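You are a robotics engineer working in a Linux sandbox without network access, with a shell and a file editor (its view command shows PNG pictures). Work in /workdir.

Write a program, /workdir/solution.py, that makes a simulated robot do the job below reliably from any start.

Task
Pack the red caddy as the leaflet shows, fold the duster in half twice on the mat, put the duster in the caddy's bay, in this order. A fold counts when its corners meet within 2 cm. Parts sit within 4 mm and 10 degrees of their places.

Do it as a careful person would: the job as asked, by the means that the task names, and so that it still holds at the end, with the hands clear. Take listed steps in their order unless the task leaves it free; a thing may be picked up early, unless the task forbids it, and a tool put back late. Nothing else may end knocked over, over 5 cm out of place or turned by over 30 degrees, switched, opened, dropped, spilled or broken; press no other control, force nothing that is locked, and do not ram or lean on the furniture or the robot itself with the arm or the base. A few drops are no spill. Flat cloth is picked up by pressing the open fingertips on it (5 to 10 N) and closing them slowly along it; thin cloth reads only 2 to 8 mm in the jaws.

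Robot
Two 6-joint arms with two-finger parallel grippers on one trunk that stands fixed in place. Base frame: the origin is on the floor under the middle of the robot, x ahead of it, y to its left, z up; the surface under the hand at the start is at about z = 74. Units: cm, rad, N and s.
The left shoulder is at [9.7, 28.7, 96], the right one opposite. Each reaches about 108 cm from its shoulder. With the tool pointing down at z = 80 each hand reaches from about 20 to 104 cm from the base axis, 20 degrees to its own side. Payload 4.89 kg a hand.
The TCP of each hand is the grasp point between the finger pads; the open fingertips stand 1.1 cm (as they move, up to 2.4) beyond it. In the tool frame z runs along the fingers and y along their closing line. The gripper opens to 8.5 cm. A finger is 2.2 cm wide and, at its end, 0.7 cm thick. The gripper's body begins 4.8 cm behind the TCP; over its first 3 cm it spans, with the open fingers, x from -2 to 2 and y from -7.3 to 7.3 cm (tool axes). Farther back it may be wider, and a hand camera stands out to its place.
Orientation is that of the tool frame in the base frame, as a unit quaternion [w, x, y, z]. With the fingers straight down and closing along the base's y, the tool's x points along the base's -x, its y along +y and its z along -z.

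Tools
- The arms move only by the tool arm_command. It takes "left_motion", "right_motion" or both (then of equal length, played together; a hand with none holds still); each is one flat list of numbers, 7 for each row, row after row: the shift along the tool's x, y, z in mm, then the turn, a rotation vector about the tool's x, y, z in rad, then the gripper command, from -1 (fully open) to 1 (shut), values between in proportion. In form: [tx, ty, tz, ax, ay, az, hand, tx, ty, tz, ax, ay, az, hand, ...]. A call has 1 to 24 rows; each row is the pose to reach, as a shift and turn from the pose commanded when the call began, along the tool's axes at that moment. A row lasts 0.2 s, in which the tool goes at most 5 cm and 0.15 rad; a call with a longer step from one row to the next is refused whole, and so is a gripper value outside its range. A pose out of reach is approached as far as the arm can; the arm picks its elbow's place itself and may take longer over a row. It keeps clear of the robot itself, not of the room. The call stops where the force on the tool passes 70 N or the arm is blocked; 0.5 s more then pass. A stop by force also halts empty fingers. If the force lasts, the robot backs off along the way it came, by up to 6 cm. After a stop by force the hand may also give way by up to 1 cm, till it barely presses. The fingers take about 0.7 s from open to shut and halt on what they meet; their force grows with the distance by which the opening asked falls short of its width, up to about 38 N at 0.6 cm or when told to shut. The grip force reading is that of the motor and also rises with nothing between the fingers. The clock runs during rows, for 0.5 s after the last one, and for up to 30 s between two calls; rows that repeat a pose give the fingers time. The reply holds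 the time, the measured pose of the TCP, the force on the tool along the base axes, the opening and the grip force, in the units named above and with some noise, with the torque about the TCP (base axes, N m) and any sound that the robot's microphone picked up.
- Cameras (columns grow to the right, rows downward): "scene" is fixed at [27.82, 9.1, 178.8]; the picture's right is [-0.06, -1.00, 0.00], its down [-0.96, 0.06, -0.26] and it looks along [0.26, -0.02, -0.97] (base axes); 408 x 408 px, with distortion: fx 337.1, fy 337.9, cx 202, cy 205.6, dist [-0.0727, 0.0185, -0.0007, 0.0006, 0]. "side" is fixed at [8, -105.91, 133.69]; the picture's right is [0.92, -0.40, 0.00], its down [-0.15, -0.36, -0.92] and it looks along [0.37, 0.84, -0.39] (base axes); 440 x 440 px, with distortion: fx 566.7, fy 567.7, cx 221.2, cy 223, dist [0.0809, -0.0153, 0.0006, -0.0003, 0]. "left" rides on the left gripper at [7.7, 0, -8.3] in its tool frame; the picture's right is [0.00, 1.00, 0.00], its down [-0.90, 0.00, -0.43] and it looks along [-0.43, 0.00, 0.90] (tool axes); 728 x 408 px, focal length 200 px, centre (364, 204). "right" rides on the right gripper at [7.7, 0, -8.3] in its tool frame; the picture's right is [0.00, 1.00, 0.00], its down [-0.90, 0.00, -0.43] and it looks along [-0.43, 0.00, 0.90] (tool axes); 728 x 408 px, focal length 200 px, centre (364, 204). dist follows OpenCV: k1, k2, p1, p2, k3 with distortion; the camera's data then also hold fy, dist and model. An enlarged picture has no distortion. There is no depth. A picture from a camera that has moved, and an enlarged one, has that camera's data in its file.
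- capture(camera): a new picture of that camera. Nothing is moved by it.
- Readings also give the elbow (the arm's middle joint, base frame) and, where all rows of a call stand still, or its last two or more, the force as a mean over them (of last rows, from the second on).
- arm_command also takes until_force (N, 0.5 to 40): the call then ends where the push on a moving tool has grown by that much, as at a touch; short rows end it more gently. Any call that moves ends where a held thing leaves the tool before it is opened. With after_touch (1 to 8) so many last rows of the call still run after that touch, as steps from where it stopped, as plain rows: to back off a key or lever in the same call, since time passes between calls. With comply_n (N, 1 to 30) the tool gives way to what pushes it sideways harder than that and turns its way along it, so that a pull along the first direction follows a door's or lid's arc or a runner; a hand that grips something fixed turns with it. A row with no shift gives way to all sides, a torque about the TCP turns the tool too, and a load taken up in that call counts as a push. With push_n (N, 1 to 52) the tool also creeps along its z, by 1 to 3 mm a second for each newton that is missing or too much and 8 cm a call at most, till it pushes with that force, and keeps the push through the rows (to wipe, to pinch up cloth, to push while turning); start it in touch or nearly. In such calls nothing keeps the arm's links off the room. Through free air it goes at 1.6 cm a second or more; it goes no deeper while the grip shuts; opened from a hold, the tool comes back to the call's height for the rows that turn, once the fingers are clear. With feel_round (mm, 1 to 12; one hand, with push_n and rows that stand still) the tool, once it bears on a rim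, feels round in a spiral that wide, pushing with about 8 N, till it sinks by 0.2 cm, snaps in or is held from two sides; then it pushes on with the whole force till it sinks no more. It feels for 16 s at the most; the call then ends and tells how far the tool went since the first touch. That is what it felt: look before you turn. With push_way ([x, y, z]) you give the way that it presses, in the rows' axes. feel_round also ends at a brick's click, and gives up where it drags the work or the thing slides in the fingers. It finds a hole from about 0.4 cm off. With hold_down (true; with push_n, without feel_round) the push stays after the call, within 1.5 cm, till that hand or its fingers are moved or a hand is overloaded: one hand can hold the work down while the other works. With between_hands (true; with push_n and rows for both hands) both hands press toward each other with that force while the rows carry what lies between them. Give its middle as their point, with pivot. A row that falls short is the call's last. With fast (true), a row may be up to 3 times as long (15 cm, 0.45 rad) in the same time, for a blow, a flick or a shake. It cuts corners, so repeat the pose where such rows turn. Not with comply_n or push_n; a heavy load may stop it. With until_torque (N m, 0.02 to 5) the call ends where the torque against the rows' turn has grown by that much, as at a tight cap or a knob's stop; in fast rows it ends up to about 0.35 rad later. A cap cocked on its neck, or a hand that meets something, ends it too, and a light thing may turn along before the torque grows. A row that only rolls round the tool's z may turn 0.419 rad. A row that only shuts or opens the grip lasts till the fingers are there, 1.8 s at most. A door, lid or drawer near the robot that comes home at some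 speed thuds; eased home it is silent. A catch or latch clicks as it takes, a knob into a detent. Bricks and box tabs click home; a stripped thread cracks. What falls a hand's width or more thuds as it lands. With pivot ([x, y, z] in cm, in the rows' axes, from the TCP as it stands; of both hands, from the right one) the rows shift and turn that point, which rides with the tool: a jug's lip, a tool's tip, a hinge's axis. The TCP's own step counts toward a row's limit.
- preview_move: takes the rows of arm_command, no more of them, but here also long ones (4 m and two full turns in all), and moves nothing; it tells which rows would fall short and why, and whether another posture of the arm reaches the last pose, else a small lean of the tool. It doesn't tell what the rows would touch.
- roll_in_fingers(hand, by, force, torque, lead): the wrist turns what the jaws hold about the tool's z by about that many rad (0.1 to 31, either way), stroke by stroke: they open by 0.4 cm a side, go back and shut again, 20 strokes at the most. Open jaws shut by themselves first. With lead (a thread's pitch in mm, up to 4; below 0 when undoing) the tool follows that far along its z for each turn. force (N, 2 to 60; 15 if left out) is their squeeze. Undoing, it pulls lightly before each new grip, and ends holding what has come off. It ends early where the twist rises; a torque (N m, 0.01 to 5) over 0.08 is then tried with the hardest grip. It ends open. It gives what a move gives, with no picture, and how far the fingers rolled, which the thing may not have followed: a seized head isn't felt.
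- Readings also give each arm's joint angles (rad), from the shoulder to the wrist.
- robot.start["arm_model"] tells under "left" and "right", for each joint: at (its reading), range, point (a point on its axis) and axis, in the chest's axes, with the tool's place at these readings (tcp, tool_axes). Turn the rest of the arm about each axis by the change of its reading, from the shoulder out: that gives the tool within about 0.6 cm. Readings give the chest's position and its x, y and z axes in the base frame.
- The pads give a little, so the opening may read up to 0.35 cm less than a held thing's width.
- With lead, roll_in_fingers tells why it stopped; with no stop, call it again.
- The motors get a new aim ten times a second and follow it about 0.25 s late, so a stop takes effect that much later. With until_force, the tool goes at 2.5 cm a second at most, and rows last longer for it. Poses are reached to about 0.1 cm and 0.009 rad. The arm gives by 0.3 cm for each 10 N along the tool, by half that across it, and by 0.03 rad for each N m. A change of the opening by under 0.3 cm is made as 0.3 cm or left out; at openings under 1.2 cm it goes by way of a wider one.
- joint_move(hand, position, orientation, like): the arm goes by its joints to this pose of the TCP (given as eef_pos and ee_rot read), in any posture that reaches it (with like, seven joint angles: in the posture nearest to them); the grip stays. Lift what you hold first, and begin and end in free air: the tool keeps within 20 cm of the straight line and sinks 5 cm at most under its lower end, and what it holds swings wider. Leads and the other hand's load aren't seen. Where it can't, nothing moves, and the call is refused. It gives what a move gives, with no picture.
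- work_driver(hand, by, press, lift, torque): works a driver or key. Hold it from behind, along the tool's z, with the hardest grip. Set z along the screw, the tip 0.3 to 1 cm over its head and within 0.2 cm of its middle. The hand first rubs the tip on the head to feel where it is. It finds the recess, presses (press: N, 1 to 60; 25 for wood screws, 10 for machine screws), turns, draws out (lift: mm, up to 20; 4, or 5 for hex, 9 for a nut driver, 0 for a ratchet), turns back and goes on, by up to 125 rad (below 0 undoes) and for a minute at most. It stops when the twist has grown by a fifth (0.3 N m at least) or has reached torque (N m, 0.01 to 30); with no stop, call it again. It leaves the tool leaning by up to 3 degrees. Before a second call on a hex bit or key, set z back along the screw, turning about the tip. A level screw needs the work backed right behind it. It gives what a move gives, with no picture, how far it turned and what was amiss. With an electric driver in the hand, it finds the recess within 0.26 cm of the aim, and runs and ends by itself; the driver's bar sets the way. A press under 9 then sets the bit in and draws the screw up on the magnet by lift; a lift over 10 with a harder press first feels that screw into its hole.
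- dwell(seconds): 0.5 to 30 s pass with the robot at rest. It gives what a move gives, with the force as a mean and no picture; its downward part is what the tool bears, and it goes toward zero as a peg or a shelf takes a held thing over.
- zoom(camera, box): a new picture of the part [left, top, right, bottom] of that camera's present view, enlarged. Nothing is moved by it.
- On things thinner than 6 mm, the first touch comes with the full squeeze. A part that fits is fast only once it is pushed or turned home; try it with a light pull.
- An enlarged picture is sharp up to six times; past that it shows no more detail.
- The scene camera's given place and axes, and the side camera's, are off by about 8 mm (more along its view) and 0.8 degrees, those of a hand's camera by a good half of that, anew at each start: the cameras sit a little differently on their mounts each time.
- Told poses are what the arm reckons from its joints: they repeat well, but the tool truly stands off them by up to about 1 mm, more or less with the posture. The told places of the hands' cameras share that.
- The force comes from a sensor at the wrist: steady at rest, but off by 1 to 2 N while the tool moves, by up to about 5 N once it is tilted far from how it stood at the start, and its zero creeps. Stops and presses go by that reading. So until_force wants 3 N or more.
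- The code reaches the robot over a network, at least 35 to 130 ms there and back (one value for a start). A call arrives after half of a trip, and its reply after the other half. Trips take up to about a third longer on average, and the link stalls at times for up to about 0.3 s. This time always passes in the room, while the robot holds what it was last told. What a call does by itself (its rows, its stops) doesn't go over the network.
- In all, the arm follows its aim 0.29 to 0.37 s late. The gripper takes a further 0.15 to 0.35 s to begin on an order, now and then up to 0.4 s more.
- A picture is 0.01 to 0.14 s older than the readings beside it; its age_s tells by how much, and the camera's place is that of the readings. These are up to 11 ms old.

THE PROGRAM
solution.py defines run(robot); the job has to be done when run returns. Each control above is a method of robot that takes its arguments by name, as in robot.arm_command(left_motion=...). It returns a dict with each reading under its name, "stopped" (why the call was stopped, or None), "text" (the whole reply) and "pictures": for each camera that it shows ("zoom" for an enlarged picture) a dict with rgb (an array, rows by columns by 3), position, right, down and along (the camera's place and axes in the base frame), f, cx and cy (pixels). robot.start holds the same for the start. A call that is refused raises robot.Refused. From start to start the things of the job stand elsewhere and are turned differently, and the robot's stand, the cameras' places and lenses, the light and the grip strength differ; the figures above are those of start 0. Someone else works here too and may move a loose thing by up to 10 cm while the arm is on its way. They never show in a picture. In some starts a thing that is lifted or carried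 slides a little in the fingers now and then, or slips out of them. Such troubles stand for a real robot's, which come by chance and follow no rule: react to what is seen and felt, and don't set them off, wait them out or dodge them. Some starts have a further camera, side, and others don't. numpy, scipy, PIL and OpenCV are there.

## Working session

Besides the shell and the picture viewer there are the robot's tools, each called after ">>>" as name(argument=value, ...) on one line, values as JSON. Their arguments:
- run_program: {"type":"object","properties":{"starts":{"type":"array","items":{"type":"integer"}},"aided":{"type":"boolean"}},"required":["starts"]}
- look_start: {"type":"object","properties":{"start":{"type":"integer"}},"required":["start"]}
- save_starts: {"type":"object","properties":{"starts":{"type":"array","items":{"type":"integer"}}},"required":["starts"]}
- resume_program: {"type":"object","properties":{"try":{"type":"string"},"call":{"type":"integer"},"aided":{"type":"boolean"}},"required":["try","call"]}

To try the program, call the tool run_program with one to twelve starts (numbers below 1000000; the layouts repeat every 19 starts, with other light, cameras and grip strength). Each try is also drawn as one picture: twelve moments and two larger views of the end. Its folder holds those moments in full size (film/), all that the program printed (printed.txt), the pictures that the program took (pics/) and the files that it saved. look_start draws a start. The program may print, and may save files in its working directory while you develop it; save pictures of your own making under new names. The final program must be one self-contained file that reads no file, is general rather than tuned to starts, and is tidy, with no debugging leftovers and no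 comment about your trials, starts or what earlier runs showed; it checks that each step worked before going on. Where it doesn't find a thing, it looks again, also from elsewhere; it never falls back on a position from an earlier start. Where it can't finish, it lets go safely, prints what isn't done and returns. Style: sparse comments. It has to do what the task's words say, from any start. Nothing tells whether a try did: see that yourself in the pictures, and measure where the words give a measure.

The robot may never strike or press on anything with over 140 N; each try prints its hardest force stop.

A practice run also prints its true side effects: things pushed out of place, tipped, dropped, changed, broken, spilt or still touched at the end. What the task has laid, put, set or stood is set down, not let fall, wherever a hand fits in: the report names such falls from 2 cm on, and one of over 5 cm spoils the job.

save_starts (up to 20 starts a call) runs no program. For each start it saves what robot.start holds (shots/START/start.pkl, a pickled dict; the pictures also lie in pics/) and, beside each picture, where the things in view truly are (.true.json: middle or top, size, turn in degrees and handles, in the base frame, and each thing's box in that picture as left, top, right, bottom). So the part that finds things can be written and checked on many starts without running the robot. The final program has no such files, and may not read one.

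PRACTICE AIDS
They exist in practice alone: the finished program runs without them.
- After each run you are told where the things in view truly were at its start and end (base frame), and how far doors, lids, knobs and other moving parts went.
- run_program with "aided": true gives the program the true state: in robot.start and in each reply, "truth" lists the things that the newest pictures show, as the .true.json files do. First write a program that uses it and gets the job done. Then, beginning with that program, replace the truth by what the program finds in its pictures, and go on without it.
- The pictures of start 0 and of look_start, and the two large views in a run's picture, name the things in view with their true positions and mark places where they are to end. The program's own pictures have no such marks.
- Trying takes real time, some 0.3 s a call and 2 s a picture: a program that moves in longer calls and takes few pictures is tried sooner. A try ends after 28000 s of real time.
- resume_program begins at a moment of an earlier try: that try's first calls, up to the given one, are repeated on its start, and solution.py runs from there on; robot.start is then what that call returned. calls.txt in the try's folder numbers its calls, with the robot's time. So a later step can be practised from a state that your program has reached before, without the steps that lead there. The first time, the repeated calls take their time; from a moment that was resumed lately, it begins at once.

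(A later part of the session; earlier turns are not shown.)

```bash
cd /workdir && cat src/motion.py src/view.py
```

```text
import re
from functools import cached_property, lru_cache
from itertools import product

import numpy as np
import cv2
from scipy.ndimage import gaussian_filter1d, maximum_filter1d
from scipy.optimize import least_squares
from scipy.spatial.transform import Rotation
from scipy.stats import theilslopes

UP = np.array([0.0, 0.0, 1.0])
FULL_OPEN = 8.5
ARM_LENGTH, WRIST_OFFSET, WRIST_LINK, WRIST_TO_TCP = 81.7, 13.4, 10.0, 24.2


def log(*words):  #DBG
    with open('log.txt', 'a') as file:  #DBG
        print(*words, file=file)  #DBG
  #DBG
  #DBG
class Failed(Exception):
    pass


def unit(v):
    v = np.asarray(v, float)
    return v / max(np.linalg.norm(v), 1e-9)


def norm(v):
    return float(np.linalg.norm(v))


def at(xy, z):
    return np.array([xy[0], xy[1], z], float)


def heading(angle):
    return np.array([np.cos(angle), np.sin(angle), 0.0])


def bearing(v):
    return float(np.arctan2(v[1], v[0]))


def wrap(angle, period=2 * np.pi):
    return (angle + period / 2) % period - period / 2


def turn(rotvec):
    return Rotation.from_rotvec(rotvec).as_matrix()


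def rotvec(matrix):
    return Rotation.from_matrix(matrix).as_rotvec()


def tool_down(yaw, lean=0.0):
    """Tool axes with the fingers down; lean > 0 swings them away from the camera's side."""
    return turn(UP * yaw) @ turn([0, -lean, 0]) @ np.diag([-1.0, 1.0, -1.0])


def tip_length(opening):
    """How far the fingertips stand beyond the TCP."""
    return np.sqrt(5.715 ** 2 - (opening / 2 - 0.5) ** 2) - 3.28


class Arm:
    def __init__(self, rig, name):
        self.rig, self.name = rig, name
        self.width = FULL_OPEN
        self.side = 1 if name == 'left' else -1
        joints = np.array(rig.reply['arm_model'][name]['point'], float)
        self.shoulder = joints[0] + rig.reply['chest position']
        self.sync()

    def read(self, key):
        return np.array(self.rig.reply[f'{self.name}_{key}'], float)

    def measured(self):
        w, x, y, z = self.read('ee_rot')
        return self.read('eef_pos'), Rotation.from_quat([x, y, z, w]).as_matrix()

    def sync(self):
        self.pos, self.rot = self.measured()

    @property
    def opening(self):
        return float(self.read('opening'))

    def radial(self, pos):
        """Bearing of the arm's plane when the wrist is over pos."""
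        out = (pos - self.shoulder)[:2]
        return bearing(out) + self.side * np.arcsin(min(1, WRIST_OFFSET / norm(out)))

    def slack(self, pos, rot):
        """Reach to spare at this tool pose."""
        wrist = pos - WRIST_TO_TCP * rot[:, 2]
        across = heading(self.radial(wrist) + np.pi / 2)
        span = wrist - WRIST_LINK * unit(np.cross(rot[:, 2], across)) - self.shoulder
        return ARM_LENGTH - norm(span - across * (span @ across))

    def within_reach(self, pos, rot, spare=2.0):
        pos = np.array(pos, float)
        for _ in range(80):
            if self.slack(pos, rot) >= spare:
                break
            pos -= at(unit((pos - self.shoulder)[:2]), 0)
        return pos

    def roll(self, pos, rot):
        """Turn of the wrist's last joint from its middle."""
        wrist = pos - WRIST_TO_TCP * rot[:, 2]
        link = unit(np.cross(rot[:, 2], heading(self.radial(wrist) + np.pi / 2)))
        return float(np.arctan2(link @ rot[:, 1], -link @ rot[:, 0]))

    def leaning(self, tip, rot, spare=2.0, most=1.2):
        """The pose that holds the shut fingertips at `tip`, leaned outward as far as the reach asks."""
        axis = heading(self.radial(tip) - np.pi / 2)
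        for lean in np.arange(0, most, 0.04):
            leaned = turn(axis * lean) @ rot
            pos = tip - leaned[:, 2] * tip_length(0)
            if self.slack(pos, leaned) >= spare:
                break
        return dict(pos=pos, rot=leaned)

    def hull(self, pos, rot):
        """Balls (x, y, z, radius) that cover the hand, its camera, the wrist and the forearm."""
        x, y, z = rot.T
        wrist = pos - WRIST_TO_TCP * z
        across = heading(self.radial(wrist) + np.pi / 2)
        knee = wrist - WRIST_LINK * unit(np.cross(z, across))
        cuff = knee + self.side * WRIST_OFFSET * across
        span = cuff - self.shoulder
        rise = np.sqrt(max(41 ** 2 - span @ span / 4, 0))
        elbow = self.shoulder + span * 0.52 + rise * unit(np.cross(span, across))
        rods = [(pos + 1.5 * z, pos - 4 * z, 2.0), (pos - 7 * z - 3.5 * y, pos - 7 * z + 3.5 * y, 2.7),
                (pos - 9 * z, wrist - 2 * z, 4.4), (pos + 7.7 * x - 9.5 * z, pos + 4 * x - 13 * z, 2.7),
                (wrist, knee, 4.5), (knee, cuff, 5.5), (cuff, elbow, 5.5)]
        return np.array([[*(a + (b - a) * t), radius] for a, b, radius in rods
                         for t in np.linspace(0, 1, int(norm(b - a) / radius) + 2)])

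    def rows(self, poses):
        out = []
        for pos, rot, width in poses:
            out += [*(10 * self.rot.T @ (pos - self.pos)), *rotvec(self.rot.T @ rot),
                    np.clip(1 - 2 * width / FULL_OPEN, -1, 1)]
        return [round(float(v), 5) for v in out]

    def line(self, pos=None, rot=None, width=None, step=4.5, count=None, start=None):
        p0, r0, w0 = start or (self.pos, self.rot, self.width)
        p1 = p0 if pos is None else np.asarray(pos, float)
        r1 = r0 if rot is None else rot
        w1 = w0 if width is None else width
        roll = 0.0
        if norm(rotvec(r0.T @ r1)) > 1.5:
            roll = self.roll(p1, r1) - self.roll(p0, r0)
        swing = rotvec(r0.T @ r1 @ turn(-UP * roll))
        count = max(count or 1, int(np.ceil(max(norm(p1 - p0) / step, (norm(swing) + abs(roll)) / 0.145))))
        return [(p0 + (p1 - p0) * t, r0 @ turn(swing * t) @ turn(UP * roll * t), w0 + (w1 - w0) * t)
                for t in np.arange(1, count + 1) / count]

    def play(self, poses, **options):
        return self.rig.play({self: poses}, **options)

    def path(self, *legs):
        poses = []
        for leg in legs:
            poses += self.line(**leg, start=poses[-1] if poses else None)
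        return poses

    def follow(self, *legs, **options):
        return self.play(self.path(*legs), **options)

    def move(self, pos=None, rot=None, width=None, step=4.5, count=None, hold=0, **options):
        poses = self.line(pos, rot, width, step, count)
        return self.play(poses + poses[-1:] * hold, **options)


class Rig:
    def __init__(self, robot):
        self.robot = robot
        self.reply = robot.start
        self.left, self.right = Arm(self, 'left'), Arm(self, 'right')
        self.soft_work = False

    def clearance(self, left, right):
        a, b = self.left.hull(*left[:2]), self.right.hull(*right[:2])
        return float((np.linalg.norm(a[:, None, :3] - b[:, :3], axis=2) - a[:, None, 3] - b[:, 3]).min())

    def in_step(self, legs):
        """Poses for several arms that pass each of their legs at the same time."""
        plans = {arm: [] for arm in legs}
        for stage in zip(*legs.values()):
            starts = [poses[-1] if poses else None for poses in plans.values()]
            count = max(len(arm.line(**leg, start=start)) for arm, leg, start in zip(legs, stage, starts))
            for arm, leg, start in zip(legs, stage, starts):
                plans[arm] += arm.line(**{**leg, 'count': count}, start=start)
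        return plans

    def together(self, legs, **options):
        return self.play(self.in_step(legs), **options)

    def play(self, plans, **options):
        length = max(map(len, plans.values()))
        plans = {arm: poses + poses[-1:] * (length - len(poses)) for arm, poses in plans.items()}
        while any(plans.values()):
            chunk = {arm: poses[:24] for arm, poses in plans.items()}
            motions = {f'{arm.name}_motion': arm.rows(poses) for arm, poses in chunk.items()}
            self.reply = self.robot.arm_command(**motions, **options)
            stopped = self.reply['stopped']
            if stopped and 'until_force' not in options and self.soft_work:  #DBG
                log('   STOP', stopped[:90])  #DBG
            let_go = self.soft_work and re.search(r'row (\d+).*held thing left', stopped or '')
            if let_go:
                rest = {arm: poses[int(let_go[1]) - 1:] for arm, poses in plans.items()}
                for arm in chunk:
                    arm.sync()
                back = self.in_step({arm: [dict(zip(('pos', 'rot', 'width'), poses[0]))] for arm, poses in rest.items()})
                plans = {arm: back[arm] + poses[1:] for arm, poses in rest.items()}
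                continue
            plans = {arm: poses[24:] for arm, poses in plans.items()}
            for arm, poses in chunk.items():
                arm.pos, arm.rot, arm.width = poses[-1]
                if norm(arm.read('eef_pos') - arm.pos) > 0.8 and norm(arm.read('contact_force')) < 10:
                    stopped = stopped or 'short of its aim'
            if stopped or 'push_n' in options:
                for arm in chunk:
                    arm.sync()
            if stopped:
                return stopped
        return None


class View:
    """A picture with its camera; `fix` is a small turn and shift in the camera's own axes."""

    def __init__(self, picture, fix=np.zeros(6)):
        self.picture, self.rgb = picture, picture['rgb']
        axes = np.array([picture['right'], picture['down'], picture['along']], float).T
        self.axes = axes @ turn(fix[:3])
        self.origin = np.array(picture['position'], float) + axes @ fix[3:]
        self.focal = np.array([picture['f'], picture.get('fy', picture['f'])])
        self.centre = np.array([picture['cx'], picture['cy']]) - 0.5
        self.dist = np.array(picture.get('dist', np.zeros(5)), float)
        self.size = np.array(self.rgb.shape[1::-1])

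    @cached_property
    def tones(self):
        return cv2.GaussianBlur(np.log(self.rgb.astype(np.float32) + 40), (0, 0), 1.0)

    def distort(self, p):
        k1, k2, p1, p2, k3 = self.dist
        x, y = p[..., 0], p[..., 1]
        r2 = np.minimum(x * x + y * y, 2.0)
        gain = 1 + r2 * (k1 + r2 * (k2 + r2 * k3))
        return np.stack([x * gain + 2 * p1 * x * y + p2 * (r2 + 2 * x * x),
                         y * gain + p1 * (r2 + 2 * y * y) + 2 * p2 * x * y], -1)

    def project(self, points):
        local = (np.asarray(points, float) - self.origin) @ self.axes
        p = local[..., :2] / np.maximum(local[..., 2:], 1e-3)
        return (self.distort(p) if self.dist.any() else p) * self.focal + self.centre

    def rays(self, pixels):
        seen = p = (np.asarray(pixels, float) - self.centre) / self.focal
        for _ in range(5 if self.dist.any() else 0):
            p = p + seen - self.distort(p)
        return np.concatenate([p, np.ones_like(p[..., :1])], -1) @ self.axes.T

    def on_level(self, pixels, z):
        rays = self.rays(pixels)
        return self.origin + rays * ((z - self.origin[2]) / np.minimum(rays[..., 2:], -1e-3))


def sample(image, pixels):
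    pixels = np.asarray(pixels, np.float32)
    flat = pixels.reshape(-1, pixels.shape[-2], 2)
    values = cv2.remap(image, flat[..., 0], flat[..., 1], cv2.INTER_LINEAR, borderMode=cv2.BORDER_REPLICATE)
    return values.reshape(pixels.shape[:-1] + image.shape[2:])


def in_picture(view, pixels, margin=2):
    return ((pixels > margin) & (pixels < view.size - 1 - margin)).all(-1)


def outside(points, size):
    """Signed distance from a rectangle (two sizes) or a circle (one size) about the origin."""
    if len(size) == 1:
        return np.linalg.norm(points, axis=-1) - size[0] / 2
    q = np.abs(points) - np.array(size) / 2
    return np.linalg.norm(np.maximum(q, 0), axis=-1) + np.minimum(q.max(-1), 0)


class Camera:
    def __init__(self, rig, name, arm=None):
        self.rig, self.name, self.arm = rig, name, arm
        self.first = rig.robot.start['pictures'].get(name) or rig.robot.capture(camera=name)['pictures'][name]
        self.fix = np.zeros(6)
        if arm:
            pos, rot = arm.measured()
            self.mount = {key: rot.T @ self.first[key] for key in ('right', 'down', 'along')}
            self.offset = rot.T @ (self.first['position'] - pos)

    def present(self):
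        picture = dict(self.first)
        if self.arm:
            pos, rot = self.arm.measured()
            picture.update({key: rot @ axis for key, axis in self.mount.items()}, position=pos + rot @ self.offset)
        return View(picture, self.fix)

    def whole(self):
        return View(self.rig.robot.capture(camera=self.name)['pictures'][self.name], self.fix)

    def close_up(self, points):
        """An enlarged picture that holds these points."""
        view = self.present()
        pixels = np.clip(view.project(points), 0, view.size)
        low, high = pixels.min(0), pixels.max(0)
        share = max(((high - low) / view.size).max(), 1 / 6)
        if share > 0.9:
            return self.whole()
        half = view.size * share / 2
        middle = np.clip((low + high) / 2, half, view.size - half)
        box = [int(round(v)) for v in (*(middle - half), *(middle + half))]
        return View(self.rig.robot.zoom(camera=self.name, box=box)['pictures']['zoom'], self.fix)


def place(pose, points):
    """From the flat frame (x, y, yaw) of a thing to the base frame."""
    points = np.array(points, float)
    c, s = np.cos(pose[2]), np.sin(pose[2])
    points[..., :2] = points[..., :2] @ np.array([[c, s], [-s, c]]) + pose[:2]
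    return points


def local(pose, points):
    c, s = np.cos(pose[2]), np.sin(pose[2])
    return (np.asarray(points, float)[..., :2] - pose[:2]) @ np.array([[c, -s], [s, c]])


def block(centre, half, low, high):
    return np.array([[centre[0] + a * half[0], centre[1] + b * half[1], z]
                     for a in (-1, 1) for b in (-1, 1) for z in (low, high)], float)


def room_left(points, obstacles):
    return min(float(np.maximum(outside(local(pose, points), size), points[..., 2] - top).min())
               for pose, size, top in obstacles)
```

```bash
cd /workdir && cat src/pack.py
```

```text
@lru_cache
def hand_points(width):
    """Points on the fingers, the gripper's body, the camera and the wrist, in the tool's frame."""
    half, tip, body = width / 2, tip_length(width), 4.5 + width / 3
    layers = [(z, 1.1, half + 0.1, half + 0.75) for z in (tip, tip - 1.2, -1.0)]
    layers += [(-2.4, 1.6, half, half + 1.8), (-3.6, 2, half, half + 2.8), (-4.8, 2, 0, body), (-7.8, 3.8, 0, body)]
    points = [(x, side * y, z) for z, thick, inner, outer in layers for side in (-1, 1) for x in (-thick, 0, thick)
              for y in np.linspace(inner, outer, int(outer - inner) + 2)]
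    points += [(x, y, z) for x, z in ((4.5, -10), (5.6, -7.2), (7.7, -7.4), (9.9, -8.6)) for y in (-2.4, -0.8, 0.8, 2.4)]
    return np.array(points + [at(4.6 * heading(a), z) for a in np.arange(0, 6.2, 0.4) for z in (-10, -16, -22)])


def tilt(rot):
    return float(np.arccos(min(abs(rot[2, 2]), 1)))


class Grip:
    """How a part sits in the hand: its middle and its axes in the tool's frame."""

    def __init__(self, part, pos, rot, width):
        self.part, self.width = part, width
        self.offset, self.axes = rot.T @ (part.pos - pos), rot.T @ part.rot

    def tool_for(self, pos, rot):
        tool = rot @ self.axes.T
        return pos - tool @ self.offset, tool

    def part_for(self, pos, rot):
        return pos + rot @ self.offset, rot @ self.axes


class Packer:
    TRAVEL = TABLE + 16

    def __init__(self, job):
        self.job, self.arm, self.camera = job, job.rig.right, job.hand_camera
        self.packed = []
        self.grip = None

    def go(self, *legs, **options):
        stopped = self.arm.follow(*legs, **options)
        if stopped:
            raise Failed(f'a move was stopped ({stopped})')

    def travel(self, pos, rot, width=None):
        """Goes to a pose over the top of everything on the table."""
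        arm, height = self.arm, max(self.TRAVEL, pos[2])
        self.go(dict(pos=arm.within_reach(at(arm.pos, max(arm.pos[2], self.TRAVEL)), arm.rot, 0.3)),
                dict(pos=arm.within_reach(at(pos, height), rot, 0.3), rot=rot, width=width), dict(pos=pos), dict(count=1))

    def look_from_above(self, xy, height, yaw=None, width=None):
        yaw = self.job.caddy[2] if yaw is None else yaw
        pose = self.arm.leaning(at(xy, TABLE + height), tool_down(yaw), most=0.3)
        self.travel(self.arm.within_reach(pose['pos'], pose['rot']), pose['rot'], width)

    def level(self, point):
        caddy = local(self.job.caddy, point)
        if outside(caddy, CADDY_SIZE) < 0:
            return TABLE + (FOAM_TOP if caddy[0] > 0.4 else BAY_FLOOR)
        return TABLE + (MAT_TOP if outside(local(self.job.mat, point), MAT_SIZE) < 0 else 0)

    def leaflet(self):
        mat = self.job.mat
        return [(np.r_[place(mat, [34.5 + height / 3, -5]), mat[2]], (30, 48), TABLE + height + 6) for height in range(0, 26, 6)]

    def obstacles(self, but, caddy=True):
        box, found = self.job.caddy, self.leaflet()
        if caddy:
            walls = [((x, 0), (0.4, 20)) for x in (-17.8, 0.6, 17.8)] + [((0, y), (36, 0.4)) for y in (-9.8, 9.8)]
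            found += [(np.r_[place(box, xy), box[2]], size, TABLE + RIM_TOP) for xy, size in walls]
        for part in PARTS:
            if part is not but and part.pos is not None:
                yaw = bearing(part.rot[:, np.abs(part.rot[2, :2]).argmin()])
                size = (np.abs(turn(-UP * yaw) @ part.rot) @ part.extent)[:2]
                found.append((np.r_[part.pos[:2], yaw], part.size if part.round and tilt(part.rot) < 0.2 else size,
                              part.pos[2] + part.half_height(part.rot)))
        return found

    def seat(self, part):
        return place(self.job.caddy, at(part.pocket, TABLE + POCKET_FLOOR + part.height / 2))

    def calibrate(self):
        """Looks at the empty pockets from several sides, which gives the caddy's place and trues the hand camera."""
        job, pictures = self.job, []
        for xy, yaw in (((3, 6), 0.0), ((8, -4), 1.3), ((9, 3), -1.3), ((2, -7), 0.0)):
            self.look_from_above(place(job.caddy, xy), 16, job.caddy[2] + yaw, FULL_OPEN)
            pictures.append(self.camera.close_up(self.foam(1.5)).picture)
        caddy, fix, share = calibrate_on_pockets(pictures, job.caddy)
        log('calibrate', caddy.round(3), fix.round(3), round(share, 2))  #DBG
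        if share < 0.35:
            raise Failed('the pockets were not recognised')
        job.caddy, self.camera.fix = caddy, fix

    def reaches(self, caddy):
        poses = [(place(caddy, at(part.pocket, TABLE + 8 + part.grip_height)), tool_down(caddy[2], 0.6 if part.height > 3 else 0.3))
                 for part in PARTS]
        return min(self.arm.slack(*pose) for pose in poses) > 1.5

    def nearest_workplace(self):
        """The caddy's place if it is drawn in just as far as it takes to reach all pockets."""
        for pull in (0, *range(4, 16)):
            caddy = np.r_[place(self.job.caddy, (-pull, 0)), self.job.caddy[2]]
            if self.reaches(caddy):
                break
        return caddy

    def slide_caddy(self, goal):
        """Slides the caddy along the table by its near wall."""
        arm, job = self.arm, self.job
        for _ in range(4):
            way = at(goal - job.caddy, 0)
            if norm(way) < 2:
                return
            wall = place(job.caddy, (-CADDY_SIZE[0] / 2, 0, TABLE + 3.6))
            rot = min((tool_down(job.caddy[2] + side * np.pi / 2) for side in (1, -1)), key=lambda r: abs(arm.roll(wall, r)))
            self.travel(wall + 5 * UP, rot, 5.0)
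            if not arm.move(wall, step=0.8, until_force=6):
                arm.move(width=0)
                arm.move(wall + way, step=0.8, hold=1)
                arm.move(width=3.0)
                job.caddy = job.caddy + way
            self.go(dict(pos=arm.pos + 8 * UP))
            job.find_caddy()
            log('slid', job.caddy, goal, arm.opening)  #DBG
        raise Failed('the caddy could not be slid')

    def foam(self, margin=0.5):
        return place(self.job.caddy, block(FOAM_PLACE, np.array(FOAM_SIZE) / 2 + margin, TABLE + 2, TABLE + 3))

    def track_caddy(self, view):
        model = caddy_model([part for part in PARTS if part not in self.packed])
        for radius in (0.6, 2.0):
            pos, rot, share = fit(model, view, *lifted(self.job.caddy), radii=(radius, radius / 2, 0.25, 0.1))
            log(f'   caddy {(flattened(pos, rot) - self.job.caddy).round(3)} {share:.2f}')  #DBG
            if share > 0.3:
                self.job.caddy = flattened(pos, rot)
                for part in self.packed:
                    part.pos = self.seat(part)
                return True
        return False

    def search(self, part, view, near, reach):
        for fallen in (False, True):
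            pose = find_part(part, view, near, reach, self.level, self.leaflet(), fallen)
            if pose:
                part.pos, part.rot = pose
                if part.round and not fallen:
                    part.rot = part.rot @ turn(UP * (self.job.mat[2] - bearing(part.rot[:, 0])))
                return True
        return False

    def survey(self, parts):
        """Looks for parts all over the mat and around it, from one place after another."""
        mat, missing = self.job.mat, list(parts)
        for xy in ((2, 0), (4, -26), (4, 18), (-12, -10), (8, -8)):
            self.look_from_above(place(mat, xy), 23, mat[2], 0.0)
            view = self.camera.close_up(place(mat, block(xy, (23, 25), TABLE, TABLE)))
            missing = [part for part in missing if not self.search(part, view, place(mat, xy), 26)]
            if not missing:
                return
        raise Failed(f'the {missing[0].name} was not found')

    def see(self, part, reach):
        return self.camera.close_up(part.pos + block((0, 0), [reach + max(part.extent) / 2] * 2, -part.height / 2, part.height / 2))

    def grips(self, part):
        """Ways to take the part as it lies, with their tool poses."""
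        upright = tilt(part.rot) < 0.8
        if part.round and upright:
            ways = [(heading(self.job.caddy[2] + a), part.size[0]) for a in np.arange(12) * np.pi / 6]
        elif part.round:
            ways = [(side * np.cross(UP, part.rot[:, 2]), part.size[0]) for side in (1, -1)]
        else:
            ways = [(side * part.rot[:, k], part.size[k]) for k in (0, 1) for side in (1, -1)
                    if part.size[k] < 6 and abs(part.rot[2, k]) < 0.7]
        contact = part.pos + part.rot[:, 2] * (part.grip_height + 1 - part.height / 2) * (part.height > 3)
        lowest = max(part.pos[2] - part.half_height(part.rot) + (part.grip_height if upright else 0.3), self.level(part.pos) + 0.15)
        for (closing, width), lean in product(ways, np.arange(-6, 7) * 0.15):
            rot = tool_down(bearing(closing) - np.pi / 2, lean)
            tip = contact + rot[:, 2]
            tip[2] = max(tip[2], lowest + 1.1 * abs(rot[2, 0]))
            yield tip - rot[:, 2] * tip_length(width), rot, width

    def plan(self, part, goal, yaws):
        """The plainest grip that reaches and has room both here and at the goal: its pose, width, opening and end yaw."""
        arm, options = self.arm, []
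        for pos, rot, width in self.grips(part):
            grip = Grip(part, pos, rot, width)
            for yaw in yaws:
                end = grip.tool_for(goal, turn(UP * yaw))
                if min(arm.slack(p + UP * up, r) for p, r in ((pos, rot), end) for up in (0, 5)) > 1.2 and -end[1][2, 2] > 0.6:
                    rolls = np.abs([arm.roll(pos, rot), arm.roll(*end)])
                    spin = norm(rotvec(end[1] @ rot.T)) + abs(wrap(bearing(end[1][:, 1]) - self.job.caddy[2], np.pi / 2))
                    cost = 2 * (tilt(rot) + tilt(end[1])) + 0.2 * rolls.sum() + 0.6 * spin + 0.3 * norm(rotvec(rot @ arm.rot.T))
                    if rolls.max() < 2.7:
                        options.append((cost, pos, rot, width, yaw, end))
        here, there = self.obstacles(part), self.obstacles(part, caddy=False)
        for margin, extra in ((0.8, 2.8), (0.4, 1.4), (-0.3, 1.0)):
            for _, pos, rot, width, yaw, end in sorted(options, key=lambda option: option[0]):
                start = pos + hand_points(width + extra) @ rot.T
                finish = end[0] + hand_points(width + 0.8) @ end[1].T
                if (room_left(start, here) > margin and room_left(finish, there) > min(margin, 0.5)
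                        and start[:, 2].min() > self.level(pos) - 0.6 and finish[:, 2].min() > self.level(goal) - 0.6):
                    return pos, rot, width, width + extra, yaw
        return None

    def goal_for(self, part):
        """Where the part goes next: its pocket, or first a free place on the mat if it doesn't stand square."""
        caddy, mat = self.job.caddy, self.job.mat
        if tilt(part.rot) < 0.08 and self.level(part.pos) < TABLE + 1:
            turns = np.arange(0, 6.2, np.pi / 6 if part.round else part.period)
            plan = self.plan(part, self.seat(part), caddy[2] + turns)
            if plan:
                return None, plan
        spots = [place(mat, [x, y, TABLE + MAT_TOP + part.height / 2]) for x in range(-11, 8, 3) for y in range(-12, 13, 3)]
        others = self.obstacles(part)
        for spot in sorted(spots, key=lambda spot: 0.1 * norm(spot - part.pos) - min(9, room_left(at(spot, TABLE), others)))[:6]:
            plan = self.plan(part, spot, mat[2] + np.arange(12) * np.pi / 6)
            if plan:
                return spot, plan
        raise Failed(f'no way to take the {part.name}')

    def approach(self, part):
        """Brings the open fingers round the part, following it if it has been moved."""
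        arm = self.arm
        for _ in range(6):
            spot, (pos, rot, width, opening, yaw) = self.goal_for(part)
            rise = part.pos[2] + part.half_height(part.rot) + 2.5 + 1.1 * abs(rot[2, 0]) - (pos + rot[:, 2] * 2.4)[2]
            self.travel(arm.within_reach(pos + rise * UP, rot, 0.3), rot, opening)
            expected = part.pos
            if not (self.search(part, self.see(part, 3), part.pos, 3) or self.search(part, self.camera.whole(), part.pos, 14)):
                self.survey([part])
            self.job.note('hover', part)  #DBG
            spot, (pos, aligned, width, opening, yaw) = self.goal_for(part)
            if norm(part.pos - expected) > 1.5 or norm(rotvec(aligned @ rot.T)) > 0.3:
                continue
            arm.move(arm.within_reach(pos + rise * UP, aligned, 0.3), aligned, opening, hold=1)
            if arm.move(pos, step=1.0, until_force=5):
                continue
            expected = part.pos
            on_foam = self.level(part.pos) > TABLE + 1
            part.pos, part.rot, share = best_fit(part.model, self.see(part, 2), part.pos, part.rot, 0.5 * rot[:, 0] * [1, 1, 0], 0,
                                                 (ASKEW if on_foam else FLAT) * [1, 1, 1, 1, 1, 0.01])
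            self.job.note(f'down {share:.2f}', part)  #DBG
            if share > (0.3 if on_foam else 0.5) and norm(part.pos - expected) < 0.5:
                return spot, width, yaw
            arm.move(pos + rise * UP, step=2)
        raise Failed(f'the {part.name} could not be approached')

    def take(self, part, width):
        self.arm.move(width=0)
        pos, rot = self.arm.measured()
        part.pos = part.pos - rot[:, 1] * ((part.pos - pos) @ rot[:, 1])
        if not part.round:
            part.rot = turn(UP * wrap(bearing(rot[:, 1]) - bearing(part.rot[:, np.abs(rot[:, 1] @ part.rot).argmax()]), np.pi)) @ part.rot
        self.grip = Grip(part, pos, rot, self.arm.opening)
        if abs(self.arm.opening - width) > 0.55:
            raise Failed(f'the {part.name} was not gripped squarely')

    def check_grip(self):
        """Measures how far the part has slid or tipped in the fingers."""
        grip, arm, part = self.grip, self.arm, self.grip.part
        tool = arm.measured()
        part.pos, part.rot = grip.part_for(*tool)
        if abs(arm.opening - grip.width) > 0.33:
            raise Failed(f'the {part.name} slipped')
        view, level = self.see(part, 1), tool_down(bearing(tool[1][:, 1]) - np.pi / 2)
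        spread = np.array([0.004, 0.02, 1, 1e-4, 0.05 if max(part.extent) > 7 else 1e-4, 1e-4])
        pos, rot, share = best_fit(part.model, view, part.pos - 0.6 * UP, part.rot, 0.7 * UP, 0, spread, level)
        log(f'   grip {(level.T @ (pos - part.pos)).round(2)} tip {rotvec(rot @ part.rot.T) @ level[:, 1]:.3f} {share:.2f}')  #DBG
        if share < 0.4:
            raise Failed(f'the {part.name} has turned in the fingers')
        part.pos = pos
        if abs(rotvec(rot @ part.rot.T) @ level[:, 1]) > 0.04:
            part.rot = rot
        grip.offset, grip.axes = tool[1].T @ (part.pos - tool[0]), tool[1].T @ part.rot

    def carry(self, goal, yaw):
        """Takes the held part to just over the goal by the lowest way that has room."""
        grip, arm, part = self.grip, self.arm, self.grip.part
        end, rot = grip.tool_for(goal, turn(UP * yaw))
        body = grip.offset + block((0, 0), part.extent / 2, -part.height / 2, part.height / 2) @ grip.axes.T
        cloud = np.vstack([hand_points(round(grip.width, 1)), np.linspace(body, np.roll(body, 2, 0), 5).reshape(-1, 3)])
        low = max(TABLE + RIM_TOP + 1 - (body @ r.T)[:, 2].min() for r in (arm.rot, rot))
        obstacles, back = self.obstacles(part), -heading(self.job.mat[2])
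        for rise, detour in product((0, 1.5, 3, 6, 9, 13), (0, 2, 4, 6, 8)):
            first, last = at(arm.pos, max(low + rise, arm.pos[2])), at(end, low + rise)
            legs = [dict(pos=first, step=1.5), dict(pos=first + detour * back, step=2.2),
                    dict(pos=last + detour * back, rot=rot, step=2.2), dict(pos=last, step=2.2), dict(count=1)]
            way = arm.path(*legs)[len(arm.line(**legs[0])) - 1:]
            if room_left(np.array([p + cloud @ r.T for p, r, _ in way]), obstacles) > 0.45:
                break
        log(f'   route {rise} {detour}')  #DBG
        self.go(*legs)

    def insert(self, yaw):
        """Lowers the held part into its pocket, trying again a little aside while it meets the foam."""
        arm, part = self.arm, self.grip.part
        yaw -= self.job.caddy[2]
        for aside in [(0, 0), (0, 0)] + [size * heading(a)[:2] for size in (0.16, 0.32) for a in np.array([0, 4, 2, 6, 1, 5, 3, 7]) * np.pi / 4]:
            self.check_grip()
            if not self.track_caddy(self.camera.close_up(self.foam())):
                self.job.find_caddy()
                self.carry(self.seat(part), self.job.caddy[2] + yaw)
                continue
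            pos, rot = self.grip.tool_for(self.seat(part) + at(aside, 0), turn(UP * (self.job.caddy[2] + yaw)))
            self.go(dict(pos=at(pos, max(arm.pos[2], pos[2] + 1.4)), rot=rot, step=1.0), dict(pos=pos + 1.4 * UP, step=1.0), dict(count=1))
            arm.move(pos - 0.15 * UP, step=0.17, until_force=3.5)
            self.job.note(f'touch {arm.pos[2] - pos[2]:.2f} F {arm.read("contact_force")} M {arm.read("torque")}', part)  #DBG
            if arm.pos[2] - pos[2] < 0.55:
                return
            self.go(dict(pos=pos + 1.6 * UP, step=0.8), dict(count=1))
        raise Failed(f'the {part.name} does not go into its pocket')

    def let_go(self):
        arm, grip = self.arm, self.grip
        part, self.grip = grip.part, None
        part.pos, part.rot = grip.part_for(*arm.measured())
        arm.move(width=grip.width + 0.8)
        rise = max(6, part.pos[2] + part.half_height(part.rot) + 4.5 - arm.pos[2])
        arm.follow(dict(pos=arm.within_reach(arm.pos + rise * UP, arm.rot, 0.3), step=2.5), dict(count=1))

    def set_down(self):
        """Lowers whatever is in the hand until it rests on something, and lets go."""
        arm = self.arm
        if arm.opening > 0.3:
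            depth = (arm.pos + hand_points(round(arm.opening, 1)) @ arm.rot.T)[:, 2].min() - TABLE
            arm.move(arm.pos - depth * UP, step=0.4, until_force=3.5)
        self.let_go()

    def is_seated(self, part, view):
        seat, rot = self.seat(part), turn(UP * self.job.caddy[2])
        model = part.model[part.model[:, 2] + part.height / 2 > FOAM_TOP - POCKET_FLOOR]
        pos, found, share = fit(model, view, seat, rot, radii=(0.6, 0.3, 0.2))
        log(f'   seated? {part.name} {norm(pos - seat):.2f} {share:.2f}')  #DBG
        return share > 0.6 and norm(pos - seat) < 0.29

    def pack(self, part):
        for _ in range(8):
            try:
                spot, width, yaw = self.approach(part)
                self.take(part, width)
                self.go(dict(pos=self.arm.pos + 1.5 * UP, step=1.0), dict(count=1))
                self.check_grip()
                self.carry(self.seat(part) if spot is None else spot, yaw)
                if spot is not None:
                    self.set_down()
                    continue
                self.insert(yaw)
                self.let_go()
                self.packed.append(part)
                view = self.camera.close_up(self.foam())
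                self.track_caddy(view)
                self.job.note('left', part)  #DBG
                if self.is_seated(part, view):
                    return
                self.packed.remove(part)
            except Failed as trouble:
                print(f'Trying again: {trouble}.')
                self.job.note(f'TROUBLE {trouble}', part)  #DBG
                if self.grip:
                    self.set_down()
                else:
                    self.survey([part])
        raise Failed(f'the {part.name} is not in its pocket')

    def pack_all(self):
        self.survey(PARTS)
        for _ in range(3):
            for part in PARTS:
                if part not in self.packed:
                    self.pack(part)
            self.look_from_above(place(self.job.caddy, (10, 0)), 17, self.job.caddy[2] + 0.6, FULL_OPEN)
            view = self.camera.close_up(self.foam(2))
            self.track_caddy(view)
            self.packed = [part for part in PARTS if self.is_seated(part, view)]
            if len(self.packed) == len(PARTS):
                return
        raise Failed('not all parts sit in their pockets')
```

```bash
cd /workdir && cat src/things.py src/mat.py src/edges.py
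```

```text
# Heights over the table, and places in the caddy's frame: x toward its far end, y to its left.
TABLE, MAT_TOP, POCKET_FLOOR, FOAM_TOP, RIM_TOP, BAY_FLOOR = 74.0, 0.5, 1.4, 2.35, 2.6, 0.3
MAT_SIZE, CADDY_SIZE, BAY_SIZE, BAY_PLACE = (33.0, 36.0), (36.0, 20.0), (18.0, 19.2), (-8.6, 0.0)
FOAM_SIZE, FOAM_PLACE = (16.8, 19.2), (9.2, 0.0)

CHROMA = np.array([[2, -1, -1], [0, 3 ** 0.5, -3 ** 0.5]], np.float32) / 6 ** 0.5
RED, ORANGE, LEMON, GREEN, TEAL, BLUE = (heading(np.radians(hue))[:2] @ CHROMA for hue in (0, 21, 56, 132, 185, 217))
WHITE = np.ones(3) / 3 ** 0.5
FOOT, TOP = (True, False), (False, True)


class Part:
    def __init__(self, name, colour, size, height, pocket, grip_height, prisms=None, cap=None):
        self.name, self.colour, self.size, self.height = name, colour, size, height
        self.pocket, self.grip_height, self.cap = np.array(pocket), grip_height, cap
        self.model = np.vstack(prisms or [prism(section(size), 0, height, colour)])
        self.model[:, 2] -= height / 2
        self.round, self.extent = len(size) == 1, np.array([size[0], size[-1], height])
        self.period = np.pi / 2 if size[0] == size[-1] else np.pi
        self.pos = self.rot = None

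    def half_height(self, rot):
        return np.abs(rot[2]) @ self.extent / 2 if not self.round else (
            abs(rot[2, 2]) * self.height + norm(rot[2, :2]) * self.size[0]) / 2

    def attitudes(self, fallen):
        """Ways to rest on a flat top: the part's axes, the height of its middle, and the turn after which it looks alike."""
        if not fallen:
            return [(np.eye(3), self.height / 2, 0 if self.round else self.period)]
        return [(turn(np.eye(3)[1 - k] * np.pi / 2), self.size[k] / 2, 2 * np.pi) for k in range(len(set(self.size)))]


PARTS = [
    Part('bulb carton', TEAL, (3.6, 3.6), 5.6, (14.6, -6.2), 3.0),
    Part('brake fluid bottle', WHITE, (2.8, 4.4), 7.8, (14.6, 0.0), 3.4,
         [prism(rectangle(2.1, 3.7), 0.35, 5.85, WHITE, rounding=0.35), prism(ring(1.95, 16), 6.2, 7.6, BLUE, caps=FOOT),
          prism(ring(1.8, 16), 7.8, 7.8, BLUE, caps=TOP)], cap=BLUE),
    Part('chain lube can', ORANGE, (3.5,), 9.8, (14.6, 6.2), 4.6,
         [prism(ring(3.5), 0.12, 7.0, ORANGE, caps=FOOT), prism(ring(3.0), 7.7, 9.4, -WHITE, caps=FOOT),
          prism(ring(2.6, 24), 9.8, 9.8, -WHITE, caps=TOP)]),
    Part('tape roll', RED, (4.2,), 1.9, (8.6, -6.2), 0.75),
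    Part('fuse carton', GREEN, (4.0, 2.6), 2.2, (8.6, -0.2), 0.85),
    Part('patch tin', BLUE, (5.0,), 2.4, (8.6, 6.1), 1.15,
         [prism(ring(5.0), 1.5, 2.25, BLUE, caps=FOOT), prism(ring(4.83), 2.4, 2.4, BLUE, caps=TOP)]),
    Part('box spanner', WHITE, (2.3, 7.6), 2.0, (3.0, -4.8), 0.65,
         [prism(rectangle(1.16, 2.0) + [0, y], 2.0, 2.0, WHITE, caps=TOP, spacing=0.2) for y in (-2.8, 2.8)]),
    Part('spark plug carton', LEMON, (2.2, 8.0), 2.2, (3.0, 4.7), 1.0),
]


def caddy_model(empty):
    """The foam's border and the floors of the empty pockets."""
    prisms = [prism(rectangle(*FOAM_SIZE) + FOAM_PLACE, FOAM_TOP, RIM_TOP, -RED - 0.5 * WHITE, hollow=True)]
    prisms += [prism(section(np.add(part.size, 0.25)) + part.pocket, POCKET_FLOOR, FOAM_TOP, WHITE, hollow=True)
               for part in empty]
    return np.vstack(prisms)


def lifted(flat, z=TABLE):
    return at(flat, z), turn(UP * flat[2])


def flattened(pos, rot):
    return np.array([pos[0], pos[1], bearing(rot[:, 0])])


def likeness(view, colour):
    """How much each pixel looks like this colour, from 0 to 1."""
    chroma = view.tones @ CHROMA.T
    strength = np.linalg.norm(chroma, axis=2) + 1e-6
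    if colour is WHITE:
        light = view.tones.mean(2)
        return np.clip((light - np.median(light) - 0.04) / 0.3, 0, 1) * np.clip((0.2 - strength) / 0.08, 0, 1)
    hue = np.float32(CHROMA @ colour)
    least = 0.2 if colour[2] > 0 else 0.12
    return np.clip((strength - least) / 0.1, 0, 1) * np.clip((chroma @ hue / strength - 0.93) / 0.05, 0, 1)


def guesses(part, view, near, reach, level, fallen):
    """Likely poses of the part: those whose outline has its colour inside and not outside."""
    image = likeness(view, part.colour)
    model = part.model[part.model[:, 12:15] @ part.colour > 0.99]
    steps = np.array(list(product(np.arange(-2.8, 3, 0.4), repeat=2)), np.float32)
    rings = int(np.ceil((reach - 3) / 6))
    found = []
    for tile in near[:2] + 6 * np.array(list(product(range(-rings, rings + 1), repeat=2))):
        floor = level(tile)
        spread = view.project([at(tile + step, floor + part.height / 2) for step in steps[::4] * 1.3])
        if (sample(image, spread) * in_picture(view, spread)).max() < 0.3 and rings:
            continue
        for attitude, height, period in part.attitudes(fallen):
            best = []
            for yaw in np.arange(0, period + 0.01, 0.6 / max(*part.size, part.height * fallen)):
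                pos, rot = at(tile, floor + height), turn(UP * yaw) @ attitude
                edges = Edges(model, view, pos, rot)
                rim = np.flatnonzero(edges.tone.any(1) | (part.colour is WHITE))
                if len(rim) < 12:
                    continue
                rim = rim[np.linspace(0, len(rim) - 1, 32).astype(int)]
                points, pixels = pos + edges.point[rim] @ rot.T, edges.pixels[rim]
                slopes = np.stack([view.project(points + axis) - view.project(points - axis) for axis in np.eye(3)[:2]]) / 2
                moved = np.float32(pixels) + (steps @ np.float32(slopes).reshape(2, -1)).reshape(len(steps), -1, 2)
                out = np.float32(0.35 * edges.normal * edges.scale[:, None])[rim]
                score = (sample(image, moved - out) - sample(image, moved + out)).mean(1)
                best.append((score.max(), pos + at(steps[score.argmax()], 0), rot))
            found += sorted(best, key=lambda guess: -guess[0])[:1]
    return sorted((guess for guess in found if guess[0] > 0.15), key=lambda guess: -guess[0])


def find_part(part, view, near, reach, level, occupied, fallen):
    """The part's pose within about `reach` of `near`, or None."""
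    results = []
    for score, pos, rot in [g for g in guesses(part, view, near, reach, level, fallen) if room_left(g[1], occupied) > 0][:5]:
        sight = unit(pos - view.origin)
        pos = pos + sight / sight[2] * (level(pos) + part.half_height(rot) - pos[2])
        uneven = len({level(pos + corner) for corner in block((0, 0), (1.5, 1.5), 0, 0)}) > 1 or level(pos) > TABLE + 1
        pos, rot, share = best_fit(part.model, view, pos, rot, 0.8 * unit(at(sight, 0)), 0.07,
                                   ASKEW if uneven else FLAT, radii=(0.7, 0.3, 0.12))
        if part.cap is not None:
            score = min(2 * score, sample(likeness(view, part.cap), view.project([pos + rot[:, 2] * (part.height / 2 - 0.6)]))[0])
        results.append((share + score, pos, rot))
        log(f'      guess {part.name} {score:.2f} {share:.2f} {pos.round(1)}')  #DBG
    best = max(results, key=lambda result: result[0], default=[0])
    return best[1:] if best[0] > 1.25 else None


def top_view(view, image, middle, reach, z):
    """The image redrawn on a level plane, two cells to the cm, with x down its rows."""
    steps = np.arange(-reach, reach, 0.5)
    points = np.stack(np.broadcast_arrays(middle[0] + steps[:, None], middle[1] + steps, z), -1)
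    pixels = view.project(points)
    ahead = (points - view.origin) @ view.axes[:, 2] > 0
    return sample(image, pixels) * (in_picture(view, pixels) & ahead), points[..., :2]


def spot_caddy(view):
    """A rough place for the caddy, from its square red bay and the black foam beside it."""
    red, points = top_view(view, likeness(view, RED), (70, -10), 70, TABLE + RIM_TOP)
    red = cv2.morphologyEx(np.uint8(red > 0.5), cv2.MORPH_OPEN, np.ones((7, 7), np.uint8))
    count, labels, stats, _ = cv2.connectedComponentsWithStats(red)
    light, found = view.tones.mean(2), []
    for label in range(1, count):
        if stats[label, cv2.CC_STAT_AREA] < 4 * 300:
            continue
        centre, size, angle = cv2.minAreaRect(np.float32(points[labels == label]))
        if not 17 < min(size) <= max(size) < 23:
            continue
        for yaw in np.radians(angle) + np.arange(4) * np.pi / 2:
            pixels = view.project(place([*centre, yaw], [[x, y, TABLE + FOAM_TOP] for x in range(12, 25) for y in range(-8, 9)]))
            dark, bright = np.percentile(sample(light, pixels), [30, 90]) - np.median(light)
            if in_picture(view, pixels).mean() > 0.7 and dark < -0.1 and bright > dark + 0.5:
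                found.append((bright - dark, [*place([*centre, yaw], [-BAY_PLACE[0], 0]), wrap(yaw)]))
    return np.array(max(found)[1]) if found else None


FIX_SPREAD = np.array([0.01, 0.01, 0.01, 0.5, 0.5, 1.0])


def calibrate_on_pockets(pictures, caddy):
    """The caddy's place and the hand camera's fix, from pictures of the empty pockets."""
    model, state = caddy_model(PARTS), np.r_[caddy, np.zeros(6)]
    for radius in (1.2, 0.6, 0.25, 0.1):
        edges = [Edges(model, View(p, state[3:]), *lifted(state)).match(radius) for p in pictures]

        def misfit(x):
            return np.concatenate([e.weight * e.misfit(View(p, x[3:]), *lifted(x)) for p, e in zip(pictures, edges)]
                                  + [0.03 * x[3:] / FIX_SPREAD])
        state = least_squares(misfit, state, loss='cauchy', f_scale=radius / 3).x
    return state[:3], state[3:], min(e.support(*lifted(state)) / max(len(e.point), 100) for e in edges)


def blueness(rgb):
    rgb = rgb.astype(np.float32) + 8
    return (rgb[..., 2] - rgb[..., 0]) / (rgb[..., 2] + rgb[..., 0])


def spot_mat(view, caddy):
    """The mat's place: a rectangle near the caddy that is greyer than the blue top around it."""
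    blue, points = top_view(view, blueness(view.rgb) + 2, caddy, 70, TABLE)
    light = top_view(view, view.tones.mean(2), caddy, 70, TABLE)[0]
    from_caddy = outside(local(caddy, points), CADDY_SIZE)
    beside = (from_caddy > 2) & (from_caddy < 10) & (blue > 2.05)
    if beside.sum() < 50:
        return None
    greyer = np.percentile(blue[beside], 70) - blue
    alike = np.abs(light - np.median(light[beside])) < 0.3
    top, grey = np.float32(alike & (np.abs(greyer) < 0.07)), np.float32(alike & (greyer > 0.07) & (greyer < 0.28))
    steps = np.stack(np.meshgrid(*[np.arange(-28, 28.1, 0.5)] * 2, indexing='ij'), -1)
    found = []
    for yaw in caddy[2] + np.arange(-0.3, 0.31, 0.05):
        away = outside(local([0, 0, yaw], steps), MAT_SIZE)
        outer, inner = (away > 0) & (away < 2), (away < 0) & (away > -3)
        score = (cv2.filter2D(top, -1, np.float32(outer / outer.sum() - inner / inner.sum()))
                 + cv2.filter2D(grey, -1, np.float32(inner / inner.sum()))) * (from_caddy > 14)
        found.append((score.max(), [*points.reshape(-1, 2)[score.argmax()], yaw]))
    score, mat = max(found)
    log('   mat', score)  #DBG
    return fit_mat(view, np.array(mat)) if score > 0.8 else None


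def mat_edges(view, mat, search):
    """Per side of the mat: its outward normal, the height of the edge seen, and pixels on that edge."""
    blue = cv2.GaussianBlur(blueness(view.rgb), (0, 0), 0.8)
    pitch = 0.45 * norm(view.origin - at(mat, TABLE)) / view.focal[0]
    steps = np.arange(-search - 17 * pitch, search + 17 * pitch, pitch)
    found = []
    for axis, sign in ((0, 1), (0, -1), (1, 1), (1, -1)):
        out = np.eye(2)[axis] * sign
        z = TABLE + (0 if local(mat, view.origin) @ out > MAT_SIZE[axis] / 2 else MAT_TOP)
        lines = np.zeros((40, len(steps), 3)) + [0, 0, z]
        lines[..., axis] = sign * (MAT_SIZE[axis] / 2 + steps)
        lines[..., 1 - axis] = np.linspace(-0.46, 0.46, 40)[:, None] * MAT_SIZE[1 - axis]
        pixels = view.project(place(mat, lines))
        profile = sample(blue, pixels)
        rise = np.where(in_picture(view, pixels[:, 8:]) & in_picture(view, pixels[:, :-8]) & (profile[:, :-8] > -0.08),
                        profile[:, 8:] - profile[:, :-8], 0)[:, 12:-12]
        points = []
        for row, k in enumerate(rise.argmax(1) + 16):
            inner, outer = profile[row, k - 10:k - 5].mean(), profile[row, k + 6:k + 11].mean()
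            if 0.06 < outer - inner < 0.3 and inner > -0.08 and rise[row].max() > 0.04:
                share = np.clip((outer - profile[row, k - 5:k + 6]) / (outer - inner), 0, 1).sum()
                points.append([np.interp(k - 5.5 + share, np.arange(len(steps)), pixels[row, :, i]) for i in (0, 1)])
        if len(points) > 5:
            found.append((out, z, np.array(points)))
    return found


def mat_misfit(view, mat, edges):
    return np.concatenate([local(mat, view.on_level(pixels, z)) @ out - np.abs(out) @ MAT_SIZE / 2
                           for out, z, pixels in edges])


def fit_mat(view, mat):
    for search in (3.0, 1.0, 0.4):
        edges = mat_edges(view, mat, search)
        if len(edges) < 3:
            return None
        mat = least_squares(lambda x: mat_misfit(view, x, edges), mat, loss='cauchy', f_scale=search / 6).x
    return mat


def calibrate_on_mat(pictures, mat):
    fix = np.zeros(6)
    for search in (3.5, 1.2, 0.4):
        edges = [mat_edges(View(p, fix), mat, search) for p in pictures]
        if sum(map(len, edges)) < 3:
            return None

        def misfit(x):
            return np.concatenate([mat_misfit(View(p, x), mat, e) for p, e in zip(pictures, edges) if e]
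                                  + [0.07 * x / FIX_SPREAD])
        fix = least_squares(misfit, fix, loss='cauchy', f_scale=search / 4).x
    return fix


def rectangle(a, b):
    return np.array([[a, -b], [a, b], [-a, b], [-a, -b]]) / 2


def ring(diameter, count=40):
    return np.array([heading(a)[:2] for a in np.arange(count) * 2 * np.pi / count]) * diameter / 2 * (1 + 3.3 / count ** 2)


def section(size):
    return ring(*size) if len(size) == 1 else rectangle(*size)


def prism(corners, low, high, colour, rounding=0.0, hollow=False, caps=(True, True), spacing=0.35):
    """Points on a prism's edges, each with: direction, its two faces' normals, the colour within, rounding, kind."""
    ahead = np.roll(corners, -1, 0)
    normals = [np.cross(unit(at(b - a, 0)), UP) for a, b in zip(corners, ahead)]
    rows = []
    for k, (a, b) in enumerate(zip(corners, ahead)):
        lines = [(at(a, z), at(b, z), face, not rounding) for z, face, cap in zip((low, high), (-UP, UP), caps) if cap]
        if not hollow and high > low:
            lines.append((at(a, low), at(a, high), normals[k - 1], len(corners) < 7 and not rounding))
        for p, q, face, sharp in lines:
            count = int(norm(q - p) / spacing) + 1
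            rows += [[*(p + (q - p) * t), *unit(q - p), *normals[k], *face, *unit(colour), rounding, 2 if hollow else sharp]
                     for t in (np.arange(count) + 0.5) / count]
    return np.array(rows)


class Edges:
    """The edges of a model that a camera sees, as pixels with their outward normals."""

    def __init__(self, model, view, pos, rot):
        point, along, face_a, face_b, tone, rounding, kind = np.split(model, [3, 6, 9, 12, 15, 16], 1)
        sight = rot.T @ (view.origin - pos) - point
        front_a, front_b = (sight * face_a).sum(1) > 0, (sight * face_b).sum(1) > 0
        crease = front_a & front_b & (kind[:, 0] == 1)
        out = np.cross(along, sight)
        out *= np.sign((out * np.where(kind == 2, face_a, face_a + face_b)).sum(1, keepdims=True))
        out /= np.linalg.norm(out, axis=1, keepdims=True) + 1e-9
        point = point + rounding * out
        pixels = view.project(pos + point @ rot.T)
        seen = np.where(kind[:, 0] == 2, front_a == front_b, (front_a != front_b) | crease) & in_picture(view, pixels)
        self.point, self.pixels, self.tone = point[seen], pixels[seen], np.where(crease[:, None], 0, tone)[seen]
        tangent = view.project(pos + (point + 0.02 * along)[seen] @ rot.T) - self.pixels
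        outward = view.project(pos + (point + 0.02 * out)[seen] @ rot.T) - self.pixels
        normal = tangent[:, ::-1] * [1, -1] / (np.linalg.norm(tangent, axis=1, keepdims=True) + 1e-9)
        self.scale = (outward * normal).sum(1) / 0.02
        self.normal, self.scale = normal * np.sign(self.scale)[:, None], np.abs(self.scale) + 1e-6
        self.view = view

    def response(self, offsets):
        """Strength of the expected colour step at these distances, in pixels, along the normals."""
        pixels = self.pixels[:, None] + offsets[..., None] * self.normal[:, None]
        slope = sample(self.view.tones, pixels - self.normal[:, None]) - sample(self.view.tones, pixels + self.normal[:, None])
        return np.where(self.tone.any(1)[:, None], (slope * self.tone[:, None]).sum(2), 0.6 * np.linalg.norm(slope, axis=2))

    def match(self, radius):
        """Finds each edge in the picture within this many cm."""
        reach = np.maximum(radius * self.scale, 2.5)
        count = int(np.clip(reach.max(), 6, 40))
        steps = np.linspace(-1, 1, 2 * count + 1)
        response = self.response(reach[:, None] * steps)
        peak = (response[:, 1:-1] >= response[:, :-2]) & (response[:, 1:-1] > response[:, 2:])
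        best = (peak * response[:, 1:-1] * (1 - 0.6 * steps[1:-1] ** 2)).argmax(1)
        rows = np.arange(len(best))
        before, top, after = (response[rows, best + k] for k in range(3))
        self.weight = peak[rows, best] * np.clip(top / 0.03 - 0.4, 0, 1)
        shift = np.clip((before - after) / (2 * np.minimum(before - 2 * top + after, -1e-6)), -1, 1)
        self.target = self.pixels + self.normal * (reach * (steps[best + 1] + shift / count))[:, None]
        return self

    def misfit(self, view, pos, rot):
        return ((view.project(pos + self.point @ rot.T) - self.target) * self.normal).sum(1) / self.scale

    def support(self, pos, rot, tolerance=0.07):
        """How many of the edge points were found where the model puts them."""
        return float((self.weight * (np.abs(self.misfit(self.view, pos, rot)) < np.maximum(tolerance, 0.9 / self.scale))).sum())


FLAT, ASKEW = np.array([2, 2, 1e-3, 1e-4, 1e-4, 0.5]), np.array([2, 2, 0.15, 0.1, 0.1, 0.5])


def fit(model, view, pos, rot, spread=FLAT, axes=np.eye(3), radii=(0.5, 0.2, 0.1)):
    """Fits a model's pose, free by `spread` (shifts, then turns) along `axes`; also gives the share of edges found."""
    def pose(x):
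        return pos + axes @ (x * spread)[:3], turn(axes @ (x * spread)[3:]) @ rot

    x = np.zeros(6)
    for radius in radii:
        edges = Edges(model, view, *pose(x))
        if len(edges.point) < 12:
            return pos, rot, 0.0
        edges.match(radius)
        x = least_squares(lambda x: np.r_[edges.weight * edges.misfit(view, *pose(x)), 0.1 * x], x,
                          loss='cauchy', f_scale=radius / 3, max_nfev=12).x
    return *pose(x), edges.support(*pose(x), 0.7 * radius) / len(edges.point)


def best_fit(model, view, pos, rot, shift, twist, *freedom, **options):
    """The best of several fits, begun shifted and then twisted to either side."""
    fits = [fit(model, view, pos + side * shift, rot, *freedom, **options) for side in (0, -1, 1)]
    pos, rot, _ = max(fits, key=lambda found: found[2])
    fits += [fit(model, view, pos, turn(side * twist * UP) @ rot, *freedom, **options) for side in (-1, 1) if twist]
    return max(fits, key=lambda found: found[2])
```

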